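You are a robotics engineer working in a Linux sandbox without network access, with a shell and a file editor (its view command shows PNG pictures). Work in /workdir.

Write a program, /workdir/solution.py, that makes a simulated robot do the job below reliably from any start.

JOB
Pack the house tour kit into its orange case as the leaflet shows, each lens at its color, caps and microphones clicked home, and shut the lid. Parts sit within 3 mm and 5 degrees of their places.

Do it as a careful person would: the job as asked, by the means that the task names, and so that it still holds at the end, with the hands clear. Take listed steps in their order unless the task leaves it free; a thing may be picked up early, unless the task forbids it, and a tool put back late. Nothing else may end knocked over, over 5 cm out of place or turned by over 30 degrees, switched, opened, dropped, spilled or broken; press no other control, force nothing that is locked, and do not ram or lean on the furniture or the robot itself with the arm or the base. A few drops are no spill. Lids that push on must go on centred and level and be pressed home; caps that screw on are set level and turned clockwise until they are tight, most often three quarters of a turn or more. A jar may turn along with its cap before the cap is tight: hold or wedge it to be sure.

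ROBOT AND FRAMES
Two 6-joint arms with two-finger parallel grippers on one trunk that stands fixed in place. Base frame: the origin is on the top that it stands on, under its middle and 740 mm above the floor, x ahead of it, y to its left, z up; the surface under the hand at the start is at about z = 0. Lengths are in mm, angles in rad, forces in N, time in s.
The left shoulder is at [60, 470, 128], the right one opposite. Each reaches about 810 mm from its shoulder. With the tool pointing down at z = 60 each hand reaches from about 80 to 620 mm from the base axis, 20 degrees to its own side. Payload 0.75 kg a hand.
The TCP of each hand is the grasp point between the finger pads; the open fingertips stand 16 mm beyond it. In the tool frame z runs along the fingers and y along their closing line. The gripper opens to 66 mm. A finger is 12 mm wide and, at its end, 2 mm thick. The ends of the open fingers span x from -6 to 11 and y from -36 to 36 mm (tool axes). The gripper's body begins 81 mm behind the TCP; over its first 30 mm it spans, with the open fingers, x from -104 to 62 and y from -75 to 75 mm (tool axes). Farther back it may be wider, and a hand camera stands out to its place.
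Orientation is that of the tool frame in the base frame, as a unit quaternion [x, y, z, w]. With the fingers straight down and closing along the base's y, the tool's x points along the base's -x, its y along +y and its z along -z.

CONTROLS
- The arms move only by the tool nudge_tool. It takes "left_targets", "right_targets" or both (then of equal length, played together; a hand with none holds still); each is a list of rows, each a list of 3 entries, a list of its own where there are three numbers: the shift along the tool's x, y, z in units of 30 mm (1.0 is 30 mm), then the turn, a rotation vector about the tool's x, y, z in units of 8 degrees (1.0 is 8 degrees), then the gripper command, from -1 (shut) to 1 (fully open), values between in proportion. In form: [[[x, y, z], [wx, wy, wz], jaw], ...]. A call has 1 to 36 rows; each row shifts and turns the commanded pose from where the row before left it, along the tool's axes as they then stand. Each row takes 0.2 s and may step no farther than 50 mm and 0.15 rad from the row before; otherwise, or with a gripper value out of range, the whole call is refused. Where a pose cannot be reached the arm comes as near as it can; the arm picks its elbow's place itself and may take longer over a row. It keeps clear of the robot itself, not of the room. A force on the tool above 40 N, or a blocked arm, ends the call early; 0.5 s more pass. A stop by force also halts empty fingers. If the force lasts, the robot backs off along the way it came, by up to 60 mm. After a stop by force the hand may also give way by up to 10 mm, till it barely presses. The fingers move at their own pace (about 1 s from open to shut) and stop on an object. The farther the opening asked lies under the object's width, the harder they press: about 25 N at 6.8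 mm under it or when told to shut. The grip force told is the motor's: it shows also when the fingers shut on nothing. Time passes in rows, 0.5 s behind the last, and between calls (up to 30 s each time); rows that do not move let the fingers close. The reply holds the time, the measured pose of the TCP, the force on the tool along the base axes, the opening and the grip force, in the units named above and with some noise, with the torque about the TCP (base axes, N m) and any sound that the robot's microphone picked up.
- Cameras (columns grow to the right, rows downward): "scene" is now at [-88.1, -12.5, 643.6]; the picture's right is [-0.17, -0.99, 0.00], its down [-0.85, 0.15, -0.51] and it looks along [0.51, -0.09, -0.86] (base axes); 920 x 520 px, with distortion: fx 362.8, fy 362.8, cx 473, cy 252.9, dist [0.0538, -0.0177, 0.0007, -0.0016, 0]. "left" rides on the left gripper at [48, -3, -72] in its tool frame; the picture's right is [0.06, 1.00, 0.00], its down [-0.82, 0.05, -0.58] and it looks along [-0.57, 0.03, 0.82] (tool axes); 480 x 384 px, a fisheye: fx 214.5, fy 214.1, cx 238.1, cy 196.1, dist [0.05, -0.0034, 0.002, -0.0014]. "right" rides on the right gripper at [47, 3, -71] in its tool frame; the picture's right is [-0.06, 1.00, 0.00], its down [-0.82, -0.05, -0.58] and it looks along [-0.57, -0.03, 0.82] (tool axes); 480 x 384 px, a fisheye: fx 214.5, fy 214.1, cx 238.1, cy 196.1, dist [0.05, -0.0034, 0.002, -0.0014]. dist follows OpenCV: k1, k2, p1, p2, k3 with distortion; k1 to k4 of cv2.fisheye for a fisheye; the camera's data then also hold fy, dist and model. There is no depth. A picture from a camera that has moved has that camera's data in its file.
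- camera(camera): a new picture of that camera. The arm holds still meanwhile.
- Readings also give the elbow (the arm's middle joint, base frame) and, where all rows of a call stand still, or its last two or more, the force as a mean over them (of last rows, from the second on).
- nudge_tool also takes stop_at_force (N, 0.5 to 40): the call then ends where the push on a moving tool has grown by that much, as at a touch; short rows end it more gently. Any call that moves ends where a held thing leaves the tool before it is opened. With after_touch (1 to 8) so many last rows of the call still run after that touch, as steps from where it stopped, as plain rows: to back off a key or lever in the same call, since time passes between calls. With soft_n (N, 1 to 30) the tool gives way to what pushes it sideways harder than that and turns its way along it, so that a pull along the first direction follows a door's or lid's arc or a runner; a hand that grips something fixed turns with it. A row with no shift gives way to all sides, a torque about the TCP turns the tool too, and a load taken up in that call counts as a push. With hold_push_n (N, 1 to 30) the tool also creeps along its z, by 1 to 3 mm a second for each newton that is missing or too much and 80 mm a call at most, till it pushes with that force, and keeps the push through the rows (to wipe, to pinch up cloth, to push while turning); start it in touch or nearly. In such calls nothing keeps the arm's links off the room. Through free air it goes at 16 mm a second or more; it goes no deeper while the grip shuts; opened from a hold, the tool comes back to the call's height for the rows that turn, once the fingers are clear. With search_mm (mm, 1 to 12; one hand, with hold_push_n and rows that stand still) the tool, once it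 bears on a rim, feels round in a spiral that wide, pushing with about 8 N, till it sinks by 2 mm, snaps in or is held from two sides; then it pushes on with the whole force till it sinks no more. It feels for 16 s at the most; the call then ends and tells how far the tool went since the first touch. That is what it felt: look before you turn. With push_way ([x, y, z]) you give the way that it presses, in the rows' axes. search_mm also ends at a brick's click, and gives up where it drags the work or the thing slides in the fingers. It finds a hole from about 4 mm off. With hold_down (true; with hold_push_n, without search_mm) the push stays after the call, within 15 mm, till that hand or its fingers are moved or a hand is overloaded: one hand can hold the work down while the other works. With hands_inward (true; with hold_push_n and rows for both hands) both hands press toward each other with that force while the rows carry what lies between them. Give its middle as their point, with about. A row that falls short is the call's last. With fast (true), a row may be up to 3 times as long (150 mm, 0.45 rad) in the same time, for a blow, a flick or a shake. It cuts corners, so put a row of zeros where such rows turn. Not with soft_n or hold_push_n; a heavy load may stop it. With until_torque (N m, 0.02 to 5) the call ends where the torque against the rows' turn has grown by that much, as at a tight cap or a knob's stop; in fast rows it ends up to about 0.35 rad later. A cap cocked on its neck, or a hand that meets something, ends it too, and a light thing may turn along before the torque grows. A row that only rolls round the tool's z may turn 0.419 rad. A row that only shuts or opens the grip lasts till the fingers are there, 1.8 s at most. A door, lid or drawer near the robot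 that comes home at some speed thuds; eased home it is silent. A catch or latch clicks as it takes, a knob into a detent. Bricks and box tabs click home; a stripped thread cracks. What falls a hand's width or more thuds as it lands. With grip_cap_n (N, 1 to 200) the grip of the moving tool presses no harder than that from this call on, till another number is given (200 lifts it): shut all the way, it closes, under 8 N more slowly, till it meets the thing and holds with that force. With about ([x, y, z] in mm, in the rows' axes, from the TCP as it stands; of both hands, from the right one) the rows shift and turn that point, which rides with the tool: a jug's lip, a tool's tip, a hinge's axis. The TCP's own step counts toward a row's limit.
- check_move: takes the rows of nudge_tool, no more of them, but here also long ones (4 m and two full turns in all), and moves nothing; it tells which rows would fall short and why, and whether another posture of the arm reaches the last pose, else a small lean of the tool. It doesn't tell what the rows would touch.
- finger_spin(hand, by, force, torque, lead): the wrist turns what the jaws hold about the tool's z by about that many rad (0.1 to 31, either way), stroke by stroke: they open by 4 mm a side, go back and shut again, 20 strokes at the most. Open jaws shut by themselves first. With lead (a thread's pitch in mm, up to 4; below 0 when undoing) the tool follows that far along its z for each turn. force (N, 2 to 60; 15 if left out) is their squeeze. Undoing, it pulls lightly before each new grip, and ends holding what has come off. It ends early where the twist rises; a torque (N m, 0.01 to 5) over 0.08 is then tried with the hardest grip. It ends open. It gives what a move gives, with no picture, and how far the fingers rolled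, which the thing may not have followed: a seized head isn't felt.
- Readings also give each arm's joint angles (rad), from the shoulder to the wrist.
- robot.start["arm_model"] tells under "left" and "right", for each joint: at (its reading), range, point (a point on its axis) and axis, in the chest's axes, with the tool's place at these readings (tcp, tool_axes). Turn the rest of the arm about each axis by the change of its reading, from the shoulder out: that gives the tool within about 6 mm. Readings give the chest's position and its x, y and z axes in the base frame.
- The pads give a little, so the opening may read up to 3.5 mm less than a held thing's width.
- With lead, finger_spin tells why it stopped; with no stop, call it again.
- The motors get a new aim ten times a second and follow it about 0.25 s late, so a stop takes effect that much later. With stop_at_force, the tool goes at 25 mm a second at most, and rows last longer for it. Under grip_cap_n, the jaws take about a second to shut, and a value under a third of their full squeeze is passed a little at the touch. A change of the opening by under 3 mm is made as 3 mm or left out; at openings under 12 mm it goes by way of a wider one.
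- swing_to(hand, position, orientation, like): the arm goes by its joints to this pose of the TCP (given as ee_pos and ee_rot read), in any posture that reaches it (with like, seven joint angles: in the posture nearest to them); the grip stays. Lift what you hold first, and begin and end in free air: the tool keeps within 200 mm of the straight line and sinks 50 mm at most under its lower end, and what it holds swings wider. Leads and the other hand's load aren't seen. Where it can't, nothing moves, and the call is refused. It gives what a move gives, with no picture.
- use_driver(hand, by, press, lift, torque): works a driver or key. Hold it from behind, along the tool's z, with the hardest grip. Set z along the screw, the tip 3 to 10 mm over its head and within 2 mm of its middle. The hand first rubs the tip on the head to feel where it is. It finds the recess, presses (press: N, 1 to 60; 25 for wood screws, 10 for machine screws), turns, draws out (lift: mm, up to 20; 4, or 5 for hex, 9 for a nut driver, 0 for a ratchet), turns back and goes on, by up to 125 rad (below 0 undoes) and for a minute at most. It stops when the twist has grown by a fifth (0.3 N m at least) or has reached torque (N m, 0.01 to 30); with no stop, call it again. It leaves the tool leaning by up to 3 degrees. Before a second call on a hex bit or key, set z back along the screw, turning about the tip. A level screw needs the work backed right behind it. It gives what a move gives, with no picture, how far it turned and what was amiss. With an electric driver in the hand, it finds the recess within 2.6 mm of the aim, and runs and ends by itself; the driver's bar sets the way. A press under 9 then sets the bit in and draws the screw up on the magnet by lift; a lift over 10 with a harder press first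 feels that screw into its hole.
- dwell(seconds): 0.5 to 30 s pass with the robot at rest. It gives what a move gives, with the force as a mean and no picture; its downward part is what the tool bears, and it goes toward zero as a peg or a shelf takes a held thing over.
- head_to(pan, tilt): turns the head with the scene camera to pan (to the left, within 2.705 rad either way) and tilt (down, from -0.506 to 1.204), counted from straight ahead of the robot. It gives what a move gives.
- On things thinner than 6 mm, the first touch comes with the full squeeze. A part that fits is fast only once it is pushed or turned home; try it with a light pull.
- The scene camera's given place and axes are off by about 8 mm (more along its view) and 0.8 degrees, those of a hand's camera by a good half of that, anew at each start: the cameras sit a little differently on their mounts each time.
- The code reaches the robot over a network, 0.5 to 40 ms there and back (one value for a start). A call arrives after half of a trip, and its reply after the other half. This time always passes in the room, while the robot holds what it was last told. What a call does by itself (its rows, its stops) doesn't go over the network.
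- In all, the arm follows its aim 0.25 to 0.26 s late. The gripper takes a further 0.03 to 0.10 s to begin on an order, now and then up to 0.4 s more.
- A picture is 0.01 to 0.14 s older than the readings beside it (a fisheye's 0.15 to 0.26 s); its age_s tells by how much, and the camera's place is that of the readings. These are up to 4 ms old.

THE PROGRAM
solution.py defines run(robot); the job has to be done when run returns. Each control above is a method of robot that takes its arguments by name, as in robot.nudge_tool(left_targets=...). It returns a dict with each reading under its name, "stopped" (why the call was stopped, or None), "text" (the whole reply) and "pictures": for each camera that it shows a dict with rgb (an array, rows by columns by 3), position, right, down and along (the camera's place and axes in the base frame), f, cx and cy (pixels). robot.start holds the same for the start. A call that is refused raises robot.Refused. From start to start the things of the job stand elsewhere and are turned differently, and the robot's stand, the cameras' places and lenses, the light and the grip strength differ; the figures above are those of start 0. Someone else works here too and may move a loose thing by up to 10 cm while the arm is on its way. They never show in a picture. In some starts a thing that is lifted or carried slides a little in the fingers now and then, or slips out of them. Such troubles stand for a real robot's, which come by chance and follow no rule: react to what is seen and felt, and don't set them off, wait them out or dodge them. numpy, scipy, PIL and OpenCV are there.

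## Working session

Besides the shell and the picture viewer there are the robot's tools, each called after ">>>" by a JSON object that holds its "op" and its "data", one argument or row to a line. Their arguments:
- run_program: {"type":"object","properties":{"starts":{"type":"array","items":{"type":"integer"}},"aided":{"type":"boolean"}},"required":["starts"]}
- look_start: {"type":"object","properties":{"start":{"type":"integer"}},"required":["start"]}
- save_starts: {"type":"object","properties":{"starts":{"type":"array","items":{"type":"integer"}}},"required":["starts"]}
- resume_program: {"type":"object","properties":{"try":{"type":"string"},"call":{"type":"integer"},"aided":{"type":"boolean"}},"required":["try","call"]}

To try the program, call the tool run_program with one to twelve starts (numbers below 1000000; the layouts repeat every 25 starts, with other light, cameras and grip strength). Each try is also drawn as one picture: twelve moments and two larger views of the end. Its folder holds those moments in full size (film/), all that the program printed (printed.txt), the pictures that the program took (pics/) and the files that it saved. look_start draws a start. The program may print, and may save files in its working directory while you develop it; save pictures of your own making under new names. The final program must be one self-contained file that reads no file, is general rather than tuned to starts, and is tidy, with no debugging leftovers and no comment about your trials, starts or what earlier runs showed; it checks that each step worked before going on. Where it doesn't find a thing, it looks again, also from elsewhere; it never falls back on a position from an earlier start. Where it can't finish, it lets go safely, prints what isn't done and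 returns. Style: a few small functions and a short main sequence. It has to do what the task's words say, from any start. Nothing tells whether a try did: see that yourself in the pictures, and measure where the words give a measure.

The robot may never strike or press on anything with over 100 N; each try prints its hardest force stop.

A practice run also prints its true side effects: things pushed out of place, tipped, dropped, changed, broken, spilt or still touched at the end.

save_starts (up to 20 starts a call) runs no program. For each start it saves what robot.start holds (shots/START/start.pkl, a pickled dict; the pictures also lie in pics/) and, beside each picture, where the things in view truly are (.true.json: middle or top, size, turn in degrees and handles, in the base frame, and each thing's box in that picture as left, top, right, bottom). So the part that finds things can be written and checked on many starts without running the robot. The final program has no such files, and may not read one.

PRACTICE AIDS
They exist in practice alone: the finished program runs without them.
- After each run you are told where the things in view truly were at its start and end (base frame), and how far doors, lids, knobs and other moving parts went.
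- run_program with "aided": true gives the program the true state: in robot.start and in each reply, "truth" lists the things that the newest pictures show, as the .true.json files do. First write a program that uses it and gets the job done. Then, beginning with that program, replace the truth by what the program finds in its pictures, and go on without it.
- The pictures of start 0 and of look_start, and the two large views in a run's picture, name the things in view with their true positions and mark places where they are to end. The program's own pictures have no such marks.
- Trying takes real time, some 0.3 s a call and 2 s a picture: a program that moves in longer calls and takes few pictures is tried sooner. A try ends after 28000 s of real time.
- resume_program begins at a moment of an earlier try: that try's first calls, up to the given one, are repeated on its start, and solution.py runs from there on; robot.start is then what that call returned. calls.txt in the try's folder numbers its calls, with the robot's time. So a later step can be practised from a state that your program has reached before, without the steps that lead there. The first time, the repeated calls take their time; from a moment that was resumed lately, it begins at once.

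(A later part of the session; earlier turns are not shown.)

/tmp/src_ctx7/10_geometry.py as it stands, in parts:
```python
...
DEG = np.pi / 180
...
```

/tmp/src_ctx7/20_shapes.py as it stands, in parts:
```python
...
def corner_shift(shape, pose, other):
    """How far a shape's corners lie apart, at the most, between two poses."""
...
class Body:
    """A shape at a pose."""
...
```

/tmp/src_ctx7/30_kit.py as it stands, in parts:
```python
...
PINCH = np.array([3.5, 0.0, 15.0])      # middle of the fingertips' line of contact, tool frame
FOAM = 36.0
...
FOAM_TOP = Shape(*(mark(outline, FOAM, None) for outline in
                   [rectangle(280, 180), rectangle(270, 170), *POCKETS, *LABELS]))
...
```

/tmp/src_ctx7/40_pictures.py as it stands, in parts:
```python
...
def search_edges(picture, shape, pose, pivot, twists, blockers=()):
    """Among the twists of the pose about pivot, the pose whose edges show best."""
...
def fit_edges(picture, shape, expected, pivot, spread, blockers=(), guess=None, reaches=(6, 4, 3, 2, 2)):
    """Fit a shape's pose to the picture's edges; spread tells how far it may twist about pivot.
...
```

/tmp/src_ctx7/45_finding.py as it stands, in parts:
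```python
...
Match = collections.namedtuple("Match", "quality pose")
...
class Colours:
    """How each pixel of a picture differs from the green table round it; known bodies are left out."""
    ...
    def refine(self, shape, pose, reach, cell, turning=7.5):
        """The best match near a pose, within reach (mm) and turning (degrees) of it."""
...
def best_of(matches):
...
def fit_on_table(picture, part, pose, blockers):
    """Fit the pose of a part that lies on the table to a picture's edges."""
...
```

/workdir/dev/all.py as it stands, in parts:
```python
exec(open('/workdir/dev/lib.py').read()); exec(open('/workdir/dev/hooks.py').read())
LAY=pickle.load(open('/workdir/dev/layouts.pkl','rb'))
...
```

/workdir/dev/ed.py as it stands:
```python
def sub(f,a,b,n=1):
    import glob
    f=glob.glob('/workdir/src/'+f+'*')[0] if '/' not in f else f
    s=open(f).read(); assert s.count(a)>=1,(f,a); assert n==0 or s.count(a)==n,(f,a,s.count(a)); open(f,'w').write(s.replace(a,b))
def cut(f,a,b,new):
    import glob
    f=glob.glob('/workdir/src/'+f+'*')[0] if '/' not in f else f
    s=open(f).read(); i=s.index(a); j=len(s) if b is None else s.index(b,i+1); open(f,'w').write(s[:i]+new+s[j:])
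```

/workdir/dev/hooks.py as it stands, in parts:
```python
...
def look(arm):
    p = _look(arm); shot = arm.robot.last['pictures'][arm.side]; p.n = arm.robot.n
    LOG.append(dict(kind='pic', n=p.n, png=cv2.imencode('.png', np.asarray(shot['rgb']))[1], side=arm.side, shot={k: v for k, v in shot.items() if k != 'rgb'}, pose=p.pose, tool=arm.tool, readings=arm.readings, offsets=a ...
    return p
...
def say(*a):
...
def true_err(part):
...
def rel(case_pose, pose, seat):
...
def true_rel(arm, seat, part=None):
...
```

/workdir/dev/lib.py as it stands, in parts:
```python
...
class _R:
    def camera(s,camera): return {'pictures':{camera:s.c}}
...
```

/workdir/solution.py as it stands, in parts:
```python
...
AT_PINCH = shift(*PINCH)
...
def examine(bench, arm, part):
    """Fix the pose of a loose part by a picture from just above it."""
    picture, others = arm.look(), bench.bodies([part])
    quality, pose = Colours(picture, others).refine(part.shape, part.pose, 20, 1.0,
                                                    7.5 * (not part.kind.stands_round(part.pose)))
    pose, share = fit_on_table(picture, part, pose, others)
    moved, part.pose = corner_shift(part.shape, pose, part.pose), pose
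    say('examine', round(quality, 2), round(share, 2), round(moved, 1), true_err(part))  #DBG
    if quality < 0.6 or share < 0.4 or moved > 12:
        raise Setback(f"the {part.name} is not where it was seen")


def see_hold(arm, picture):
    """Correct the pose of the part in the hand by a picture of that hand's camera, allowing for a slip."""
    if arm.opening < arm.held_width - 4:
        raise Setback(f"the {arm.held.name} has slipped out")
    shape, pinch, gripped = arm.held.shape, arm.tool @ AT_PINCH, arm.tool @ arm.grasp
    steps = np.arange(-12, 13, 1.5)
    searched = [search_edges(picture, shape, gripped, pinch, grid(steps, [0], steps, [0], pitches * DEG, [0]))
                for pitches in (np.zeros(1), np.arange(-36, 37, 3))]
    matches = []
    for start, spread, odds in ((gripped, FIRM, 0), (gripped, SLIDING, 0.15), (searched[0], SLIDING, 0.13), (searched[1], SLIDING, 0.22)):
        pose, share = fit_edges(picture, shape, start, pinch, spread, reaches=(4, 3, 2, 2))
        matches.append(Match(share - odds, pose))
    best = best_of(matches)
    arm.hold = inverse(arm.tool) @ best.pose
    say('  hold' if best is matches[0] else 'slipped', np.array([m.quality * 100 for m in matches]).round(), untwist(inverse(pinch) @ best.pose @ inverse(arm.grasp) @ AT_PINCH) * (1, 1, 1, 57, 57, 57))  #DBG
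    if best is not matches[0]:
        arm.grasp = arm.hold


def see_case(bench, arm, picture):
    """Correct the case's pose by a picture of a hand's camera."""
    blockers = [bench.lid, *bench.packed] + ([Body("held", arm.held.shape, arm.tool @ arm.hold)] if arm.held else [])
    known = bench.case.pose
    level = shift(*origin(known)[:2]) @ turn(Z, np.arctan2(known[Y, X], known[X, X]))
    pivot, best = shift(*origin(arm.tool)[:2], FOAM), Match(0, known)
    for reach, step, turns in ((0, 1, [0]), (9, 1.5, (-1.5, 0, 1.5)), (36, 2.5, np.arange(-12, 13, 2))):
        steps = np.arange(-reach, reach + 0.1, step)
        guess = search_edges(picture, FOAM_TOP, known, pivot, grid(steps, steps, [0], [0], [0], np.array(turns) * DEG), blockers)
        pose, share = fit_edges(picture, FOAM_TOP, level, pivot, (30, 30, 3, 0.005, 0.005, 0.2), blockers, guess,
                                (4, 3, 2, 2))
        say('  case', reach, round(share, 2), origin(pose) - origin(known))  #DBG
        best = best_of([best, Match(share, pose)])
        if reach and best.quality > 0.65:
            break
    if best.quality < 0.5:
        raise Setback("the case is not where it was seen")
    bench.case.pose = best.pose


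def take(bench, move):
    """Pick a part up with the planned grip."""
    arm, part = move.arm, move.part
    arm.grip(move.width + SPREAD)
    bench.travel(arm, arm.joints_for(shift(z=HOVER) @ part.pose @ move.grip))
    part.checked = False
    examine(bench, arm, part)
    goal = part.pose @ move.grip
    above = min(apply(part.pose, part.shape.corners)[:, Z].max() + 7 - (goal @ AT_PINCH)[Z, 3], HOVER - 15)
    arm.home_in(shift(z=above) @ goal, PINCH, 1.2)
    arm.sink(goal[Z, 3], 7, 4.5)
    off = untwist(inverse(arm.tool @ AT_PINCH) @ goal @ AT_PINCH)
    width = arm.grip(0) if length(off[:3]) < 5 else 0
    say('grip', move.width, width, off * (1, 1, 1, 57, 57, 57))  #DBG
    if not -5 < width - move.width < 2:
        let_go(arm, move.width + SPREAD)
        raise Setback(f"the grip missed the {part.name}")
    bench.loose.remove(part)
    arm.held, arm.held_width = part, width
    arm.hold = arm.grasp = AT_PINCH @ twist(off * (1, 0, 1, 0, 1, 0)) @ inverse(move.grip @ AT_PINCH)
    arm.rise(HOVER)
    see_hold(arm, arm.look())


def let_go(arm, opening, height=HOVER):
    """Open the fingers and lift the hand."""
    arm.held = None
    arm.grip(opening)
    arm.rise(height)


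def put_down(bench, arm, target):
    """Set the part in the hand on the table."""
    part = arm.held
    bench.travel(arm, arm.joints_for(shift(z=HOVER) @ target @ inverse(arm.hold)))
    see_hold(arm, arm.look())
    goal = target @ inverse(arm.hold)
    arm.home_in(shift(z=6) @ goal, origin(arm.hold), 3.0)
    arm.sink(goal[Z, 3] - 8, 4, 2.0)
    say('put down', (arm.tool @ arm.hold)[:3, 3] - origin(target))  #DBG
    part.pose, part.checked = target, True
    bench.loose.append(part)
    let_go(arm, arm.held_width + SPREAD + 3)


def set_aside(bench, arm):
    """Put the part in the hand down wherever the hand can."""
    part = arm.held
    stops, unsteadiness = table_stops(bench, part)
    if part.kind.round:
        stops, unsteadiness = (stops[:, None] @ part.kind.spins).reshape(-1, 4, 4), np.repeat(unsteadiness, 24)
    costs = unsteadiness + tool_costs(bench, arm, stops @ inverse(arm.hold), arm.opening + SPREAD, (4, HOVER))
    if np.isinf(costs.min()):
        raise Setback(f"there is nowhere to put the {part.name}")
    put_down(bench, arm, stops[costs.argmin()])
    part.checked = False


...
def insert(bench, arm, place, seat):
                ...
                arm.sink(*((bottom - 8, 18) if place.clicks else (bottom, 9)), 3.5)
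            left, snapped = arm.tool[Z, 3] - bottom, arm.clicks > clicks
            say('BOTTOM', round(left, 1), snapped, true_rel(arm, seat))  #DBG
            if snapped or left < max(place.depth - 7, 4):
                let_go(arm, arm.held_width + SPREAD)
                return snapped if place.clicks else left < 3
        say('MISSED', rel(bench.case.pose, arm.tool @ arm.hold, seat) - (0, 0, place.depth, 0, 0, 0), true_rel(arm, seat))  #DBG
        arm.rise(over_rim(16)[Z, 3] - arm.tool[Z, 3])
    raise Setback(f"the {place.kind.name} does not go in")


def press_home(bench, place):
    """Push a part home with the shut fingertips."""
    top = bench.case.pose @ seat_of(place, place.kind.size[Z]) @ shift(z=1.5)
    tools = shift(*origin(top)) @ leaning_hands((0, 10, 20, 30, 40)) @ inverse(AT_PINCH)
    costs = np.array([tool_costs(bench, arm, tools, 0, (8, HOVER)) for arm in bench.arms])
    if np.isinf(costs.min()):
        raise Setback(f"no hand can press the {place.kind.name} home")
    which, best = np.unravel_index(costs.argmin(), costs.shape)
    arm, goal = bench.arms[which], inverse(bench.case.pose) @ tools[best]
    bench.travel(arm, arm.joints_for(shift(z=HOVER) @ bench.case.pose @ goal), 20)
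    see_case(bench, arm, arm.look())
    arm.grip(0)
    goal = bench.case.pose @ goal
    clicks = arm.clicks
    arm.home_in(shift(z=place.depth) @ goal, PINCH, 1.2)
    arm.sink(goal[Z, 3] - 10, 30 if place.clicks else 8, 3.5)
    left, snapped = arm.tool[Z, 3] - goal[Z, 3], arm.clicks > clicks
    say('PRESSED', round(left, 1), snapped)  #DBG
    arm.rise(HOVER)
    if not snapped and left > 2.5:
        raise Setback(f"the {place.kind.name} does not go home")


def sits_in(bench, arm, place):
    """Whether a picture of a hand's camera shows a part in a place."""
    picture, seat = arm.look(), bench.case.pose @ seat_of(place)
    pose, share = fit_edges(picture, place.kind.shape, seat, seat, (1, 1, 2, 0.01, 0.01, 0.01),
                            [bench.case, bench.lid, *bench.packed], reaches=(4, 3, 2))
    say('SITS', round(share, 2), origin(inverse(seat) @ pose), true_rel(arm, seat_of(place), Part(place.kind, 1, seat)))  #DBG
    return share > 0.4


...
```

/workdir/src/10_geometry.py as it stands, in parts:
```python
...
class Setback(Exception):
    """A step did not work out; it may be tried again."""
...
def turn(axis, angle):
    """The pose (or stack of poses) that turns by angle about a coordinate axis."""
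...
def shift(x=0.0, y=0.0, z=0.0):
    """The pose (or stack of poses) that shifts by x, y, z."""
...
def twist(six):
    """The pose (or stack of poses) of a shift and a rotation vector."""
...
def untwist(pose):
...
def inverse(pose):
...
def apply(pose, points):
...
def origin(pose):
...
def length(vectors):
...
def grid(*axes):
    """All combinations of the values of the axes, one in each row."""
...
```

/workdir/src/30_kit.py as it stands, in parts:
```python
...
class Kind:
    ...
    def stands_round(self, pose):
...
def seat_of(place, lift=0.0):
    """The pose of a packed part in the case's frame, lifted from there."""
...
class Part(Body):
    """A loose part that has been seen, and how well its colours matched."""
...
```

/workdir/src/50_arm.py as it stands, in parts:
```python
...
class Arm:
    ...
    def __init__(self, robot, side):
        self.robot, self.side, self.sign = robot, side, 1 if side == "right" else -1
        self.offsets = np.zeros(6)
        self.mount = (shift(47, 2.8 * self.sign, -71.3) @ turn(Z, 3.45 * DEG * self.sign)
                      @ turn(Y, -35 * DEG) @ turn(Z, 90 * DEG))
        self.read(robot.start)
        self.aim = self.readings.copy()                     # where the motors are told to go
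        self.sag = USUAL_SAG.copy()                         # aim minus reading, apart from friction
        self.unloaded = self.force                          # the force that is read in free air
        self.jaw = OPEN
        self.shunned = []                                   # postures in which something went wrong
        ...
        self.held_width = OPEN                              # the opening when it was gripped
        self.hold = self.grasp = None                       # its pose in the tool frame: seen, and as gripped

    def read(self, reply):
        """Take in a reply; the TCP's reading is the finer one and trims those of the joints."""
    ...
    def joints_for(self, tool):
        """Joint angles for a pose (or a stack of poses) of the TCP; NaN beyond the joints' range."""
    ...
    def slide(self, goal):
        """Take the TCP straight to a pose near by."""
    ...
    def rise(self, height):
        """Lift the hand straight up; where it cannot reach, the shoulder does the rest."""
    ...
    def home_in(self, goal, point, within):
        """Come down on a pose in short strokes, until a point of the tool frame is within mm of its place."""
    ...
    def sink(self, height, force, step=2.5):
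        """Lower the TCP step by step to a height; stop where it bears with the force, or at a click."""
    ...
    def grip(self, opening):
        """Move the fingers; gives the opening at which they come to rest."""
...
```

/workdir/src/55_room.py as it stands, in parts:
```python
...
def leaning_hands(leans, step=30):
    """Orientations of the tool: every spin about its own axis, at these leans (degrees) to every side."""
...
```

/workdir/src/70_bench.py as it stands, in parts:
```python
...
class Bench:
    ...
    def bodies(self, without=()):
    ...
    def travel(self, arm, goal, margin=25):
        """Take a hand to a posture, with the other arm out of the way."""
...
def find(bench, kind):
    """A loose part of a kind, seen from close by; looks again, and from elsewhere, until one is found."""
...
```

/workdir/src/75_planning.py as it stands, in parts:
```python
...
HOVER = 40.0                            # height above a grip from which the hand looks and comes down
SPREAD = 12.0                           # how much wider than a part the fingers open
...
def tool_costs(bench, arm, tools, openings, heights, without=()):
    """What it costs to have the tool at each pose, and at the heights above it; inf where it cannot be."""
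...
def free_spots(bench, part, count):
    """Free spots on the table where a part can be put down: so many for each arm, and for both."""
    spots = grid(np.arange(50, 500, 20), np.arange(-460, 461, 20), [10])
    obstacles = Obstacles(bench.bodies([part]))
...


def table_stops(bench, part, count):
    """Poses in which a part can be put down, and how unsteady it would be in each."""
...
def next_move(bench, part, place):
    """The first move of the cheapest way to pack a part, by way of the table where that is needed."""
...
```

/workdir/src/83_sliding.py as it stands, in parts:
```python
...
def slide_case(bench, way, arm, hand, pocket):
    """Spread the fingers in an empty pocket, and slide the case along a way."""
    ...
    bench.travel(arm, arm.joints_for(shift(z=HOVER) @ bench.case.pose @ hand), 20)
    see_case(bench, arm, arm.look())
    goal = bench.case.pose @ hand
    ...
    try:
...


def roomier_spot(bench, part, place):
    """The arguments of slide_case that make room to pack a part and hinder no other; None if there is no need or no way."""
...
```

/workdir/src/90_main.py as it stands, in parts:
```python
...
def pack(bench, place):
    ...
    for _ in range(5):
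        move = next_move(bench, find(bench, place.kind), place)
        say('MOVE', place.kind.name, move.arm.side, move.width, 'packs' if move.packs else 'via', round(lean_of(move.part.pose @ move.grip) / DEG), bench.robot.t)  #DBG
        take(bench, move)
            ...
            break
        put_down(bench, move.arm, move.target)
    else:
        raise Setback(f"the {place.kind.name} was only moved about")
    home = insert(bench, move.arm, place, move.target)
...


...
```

```bash
cd /workdir && grep -h -B7 -A1 "left the tool\|slipped out" runs/022*/say.txt | grep -v "sink\|home" | cut -c1-170 | head -30; cat > src/80_handling.py <<'E'
# ---------------------------------------------------------------- handling the parts

# Where a part is offered to its place, try by try: in mm along the pads and across them.
OFFERS = [(0, 0), (0, 0), (1.2, 0), (-1.2, 0), (0, 1.2), (0, -1.2), (2.4, 0), (-2.4, 0)]


def examine(bench, arm, part):
    """Fix the pose of a loose part by a picture from just above it."""
    picture, others = arm.look(), bench.bodies([part])
    quality, pose = Colours(picture, others).refine(part.shape, part.pose, 20, 1.0,
                                                    7.5 * (not part.kind.stands_round(part.pose)))
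    pose, share = fit_on_table(picture, part, pose, others)
    moved, part.pose = corner_shift(part.shape, pose, part.pose), pose
    say('examine', round(quality, 2), round(share, 2), round(moved, 1), true_err(part))  #DBG
    if quality < 0.6 or share < 0.4 or moved > 12:
        raise Setback(f"the {part.name} is not where it was seen")


def check_hold(arm):
    if arm.opening < arm.held_width - 4:
        raise Setback(f"the {arm.held.name} has slipped out")


def see_case(bench, arm):
    """Correct the case's pose by a picture of a hand's camera."""
    picture, known = arm.look(), bench.case.pose
    blockers = [bench.lid, *bench.packed] + ([Body("held", arm.held.shape, arm.tool @ arm.hold)] if arm.held else [])
    level = shift(*origin(known)[:2]) @ turn(Z, np.arctan2(known[Y, X], known[X, X]))
    pivot, best = shift(*origin(arm.tool)[:2], FOAM), Match(0, known)
    for reach, step, turns in ((0, 1, [0]), (9, 1.5, (-1.5, 0, 1.5)), (36, 2.5, np.arange(-12, 13, 2))):
        steps = np.arange(-reach, reach + 0.1, step)
        twists = grid(steps, steps, [0], [0], [0], np.array(turns) * DEG)
        guess = search_edges(picture, FOAM_TOP, known, pivot, twists, blockers)
        pose, share = fit_edges(picture, FOAM_TOP, level, pivot, (30, 30, 3, 0.005, 0.005, 0.2), blockers, guess,
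                                (4, 3, 2, 2))
        say('  case', reach, round(share, 2), origin(pose) - origin(known))  #DBG
        best = best_of([best, Match(share, pose)])
        if reach and best.quality > 0.85:
            break
    if best.quality < 0.5:
        raise Setback("the case is not where it was seen")
    bench.case.pose = best.pose


def take(bench, move):
    """Pick a part up with the planned grip."""
    arm, part = move.arm, move.part
    arm.grip(move.opening)
    bench.travel(arm, arm.joints_for(shift(z=move.hover) @ part.pose @ move.grip))
    part.checked = False
    examine(bench, arm, part)
    goal = part.pose @ move.grip
    above = min(apply(part.pose, part.shape.corners)[:, Z].max() + 7 - (goal @ AT_PINCH)[Z, 3], move.hover - 15)
    arm.home_in(shift(z=above) @ goal, PINCH, 1.2)
    arm.sink(goal[Z, 3], 7, 4.5)
    off = untwist(inverse(arm.tool @ AT_PINCH) @ goal @ AT_PINCH)
    width = arm.grip(0) if length(off[:3]) < 5 else 0
    say('grip', move.width, width, off * (1, 1, 1, 57, 57, 57))  #DBG
    if not move.width - 5 < width < max(move.width + 2, move.opening - SPREAD):
        let_go(arm, move.opening, move.hover)
        raise Setback(f"the grip missed the {part.name}")
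    bench.loose.remove(part)
    arm.held, arm.held_width = part, min(width, move.width)
    arm.hold = AT_PINCH @ twist(off * (1, 0, 1, 0, 1, 0)) @ inverse(move.grip @ AT_PINCH)
    arm.rise(move.hover)
    check_hold(arm)


def let_go(arm, opening, height=HOVER):
    """Open the fingers and lift the hand."""
    arm.held = None
    arm.grip(opening)
    arm.rise(height)


def put_down(bench, arm, target):
    """Set the part in the hand on the table."""
    part, goal = arm.held, target @ inverse(arm.hold)
    bench.travel(arm, arm.joints_for(shift(z=HOVER) @ goal))
    arm.home_in(shift(z=9) @ goal, origin(arm.hold), 3.0)
    arm.sink(goal[Z, 3] - 8, 4, 2.0)
    check_hold(arm)
    say('put down', (arm.tool @ arm.hold)[:3, 3] - origin(target))  #DBG
    part.pose = target
    bench.loose.append(part)
    let_go(arm, arm.opening + SPREAD + 3)


def set_aside(bench, arm):
    """Put the part in the hand down wherever the hand can."""
    part = arm.held
    stops, unsteadiness = table_stops(bench, part, 2)
    if part.kind.round:
        stops, unsteadiness = (stops[:, None] @ part.kind.spins).reshape(-1, 4, 4), np.repeat(unsteadiness, 24)
    costs = unsteadiness + tool_costs(bench, arm, stops @ inverse(arm.hold), arm.opening + SPREAD, (4, HOVER))
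    if np.isinf(costs.min()):
        raise Setback(f"there is nowhere to put the {part.name}")
    put_down(bench, arm, stops[costs.argmin()])


def insert(bench, arm, place, seat):
    """Put the part in the hand into its place, feeling for the rim; tells whether it went all the way home."""
    def over_rim(height, along=0.0, across=0.0):
        tool = bench.case.pose @ shift(z=place.depth + height) @ seat @ inverse(arm.hold)
        return shift(*along * np.cross(tool[:3, Y], (0, 0, 1)) + across * tool[:3, Y]) @ tool

    bench.travel(arm, arm.joints_for(over_rim(30)), 20)
    see_case(bench, arm)
    for offer in OFFERS:
        if tool_costs(bench, arm, over_rim(0)[None], arm.opening, (0, 18))[0] == np.inf:
            break
        arm.slide(over_rim(17, *offer))
        check_hold(arm)
        see_case(bench, arm)
        arm.home_in(over_rim(5, *offer), origin(arm.hold), 0.5)
        say('OFFER', offer, rel(bench.case.pose, arm.tool @ arm.hold, seat) - (0, 0, place.depth, 0, 0, 0), true_rel(arm, seat))  #DBG
        clicks, bottom = arm.clicks, over_rim(-place.depth)[Z, 3]
        arm.sink(bottom - 4, 6)
        if arm.clicks > clicks or arm.tool[Z, 3] - bottom < place.depth / 2 - 0.5:
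            say('IN', rel(bench.case.pose, arm.tool @ arm.hold, seat) - (0, 0, place.depth, 0, 0, 0), true_rel(arm, seat))  #DBG
            if arm.clicks == clicks and (place.clicks or arm.tool[Z, 3] - bottom > 1.5):
                arm.sink(bottom - 8, 18 if place.clicks else 9)
            left, snapped = arm.tool[Z, 3] - bottom, arm.clicks > clicks
            say('BOTTOM', round(left, 1), snapped, true_rel(arm, seat))  #DBG
            check_hold(arm)
            let_go(arm, arm.held_width + SPREAD)
            return snapped if place.clicks else left < 3
        say('MISSED', rel(bench.case.pose, arm.tool @ arm.hold, seat) - (0, 0, place.depth, 0, 0, 0), true_rel(arm, seat))  #DBG
        arm.rise(over_rim(17)[Z, 3] - arm.tool[Z, 3])
    raise Setback(f"the {place.kind.name} does not go in")


def press_home(bench, place):
    """Push a part home with the shut fingertips."""
    top = bench.case.pose @ seat_of(place, place.kind.size[Z]) @ shift(z=1.5)
    tools = shift(*origin(top)) @ leaning_hands((0, 10, 20, 30, 40)) @ inverse(AT_PINCH)
    costs = np.array([tool_costs(bench, arm, tools, 0, (8, HOVER)) for arm in bench.arms])
    if np.isinf(costs.min()):
        raise Setback(f"no hand can press the {place.kind.name} home")
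    which, best = np.unravel_index(costs.argmin(), costs.shape)
    arm, goal = bench.arms[which], inverse(bench.case.pose) @ tools[best]
    bench.travel(arm, arm.joints_for(shift(z=HOVER) @ bench.case.pose @ goal), 20)
    see_case(bench, arm)
    arm.grip(0)
    goal, clicks = bench.case.pose @ goal, arm.clicks
    arm.home_in(shift(z=place.depth / 2 + 6) @ goal, PINCH, 1.2)
    arm.sink(goal[Z, 3] - 10, 30 if place.clicks else 8, 3.5)
    left, snapped = arm.tool[Z, 3] - goal[Z, 3], arm.clicks > clicks
    say('PRESSED', round(left, 1), snapped)  #DBG
    arm.rise(HOVER)
    if not snapped and left > 3:
        raise Setback(f"the {place.kind.name} does not go home")


def sits_in(bench, arm, place):
    """Whether a picture of a hand's camera shows a part in a place."""
    picture, seat = arm.look(), bench.case.pose @ seat_of(place)
    pose, share = fit_edges(picture, place.kind.shape, seat, seat, (1, 1, 2, 0.01, 0.01, 0.01),
                            [bench.case, bench.lid, *bench.packed], reaches=(4, 3, 2))
    say('SITS', round(share, 2), origin(inverse(seat) @ pose), true_rel(arm, seat_of(place), Part(place.kind, 1, seat)))  #DBG
    return share > 0.4
E
cat > /tmp/e.py <<'E'
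exec(open('/workdir/dev/ed.py').read())
sub('83','see_case(bench, arm, arm.look())','see_case(bench, arm)',2)
sub('50','self.hold = self.grasp = None                       # its pose in the tool frame: seen, and as gripped','self.hold = None                                    # its pose in the tool frame')
sub('dev/hooks.py','grasp=arm.grasp','grasp=arm.hold')
sub('90','''        move = next_move(bench, find(bench, place.kind), place)
''','''        part = find(bench, place.kind)
        if plan := roomier_spot(bench, part, place):
            say('SLIDE', untwist(inverse(plan[0][0]) @ plan[0][-1]) * (1, 1, 1, 57, 57, 57), plan[1].side, plan[3])  #DBG
            slide_case(bench, *plan)
        move = next_move(bench, part, place)
''')
sub('90','''        put_down(bench, move.arm, move.target)
''','''        put_down(bench, move.arm, move.target)
        part.checked = move.hover == HOVER
''')
sub('90',"'packs' if move.packs else 'via'","'packs' if move.packs else 'via' if move.hover == HOVER else 'FETCH'")
E
python3 /tmp/e.py; grep -h SITS runs/022*/say.txt | awk '{print $3}' | sort -n | awk '{a[NR]=$1} END{print a[1],a[2],a[3],a[4],a[5],a[8],a[15],a[int(NR/2)],NR}'
```

```text
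[242] grip 13.0 12.1 [ 0.   0.7  0.2 -0.   0.3 -0.2]
[244] slipped [50. 58. 60. 65.] [-2.   0.3  2.9 -0.1 -7.   0. ]
[245] HEARD heard: thud | stopped in row 6 (right hand): the held thing left the tool; the commanded pose is now the measured one
[245] PRINT Setback: the right arm was stopped: stopped in row 6 (right hand): the held thing left the tool; the commanded pose is now the measured one.
[250] stock 10 [('battery', 0.88, 'E -2 1 0 y50 TILT')]
--
[86] grip 58.0 57.3 [ 0.3  0.4 -0.3 -0.  -0.2  0.1]
[88]   hold [72. 59. 61. 52.] [-0.3 -0.  -0.  -0.  -0.5  0.1]
[89] PRINT Setback: the right arm was stopped: stopped in row 18 (right hand): the held thing left the tool; the commanded pose is now the measured one.
[94] stock 12 [('camera', 0.86, 'E 0 -5 0 y73 TILT')]
0.51 0.58 0.59 0.6 0.6 0.66 0.69 0.84 154
```

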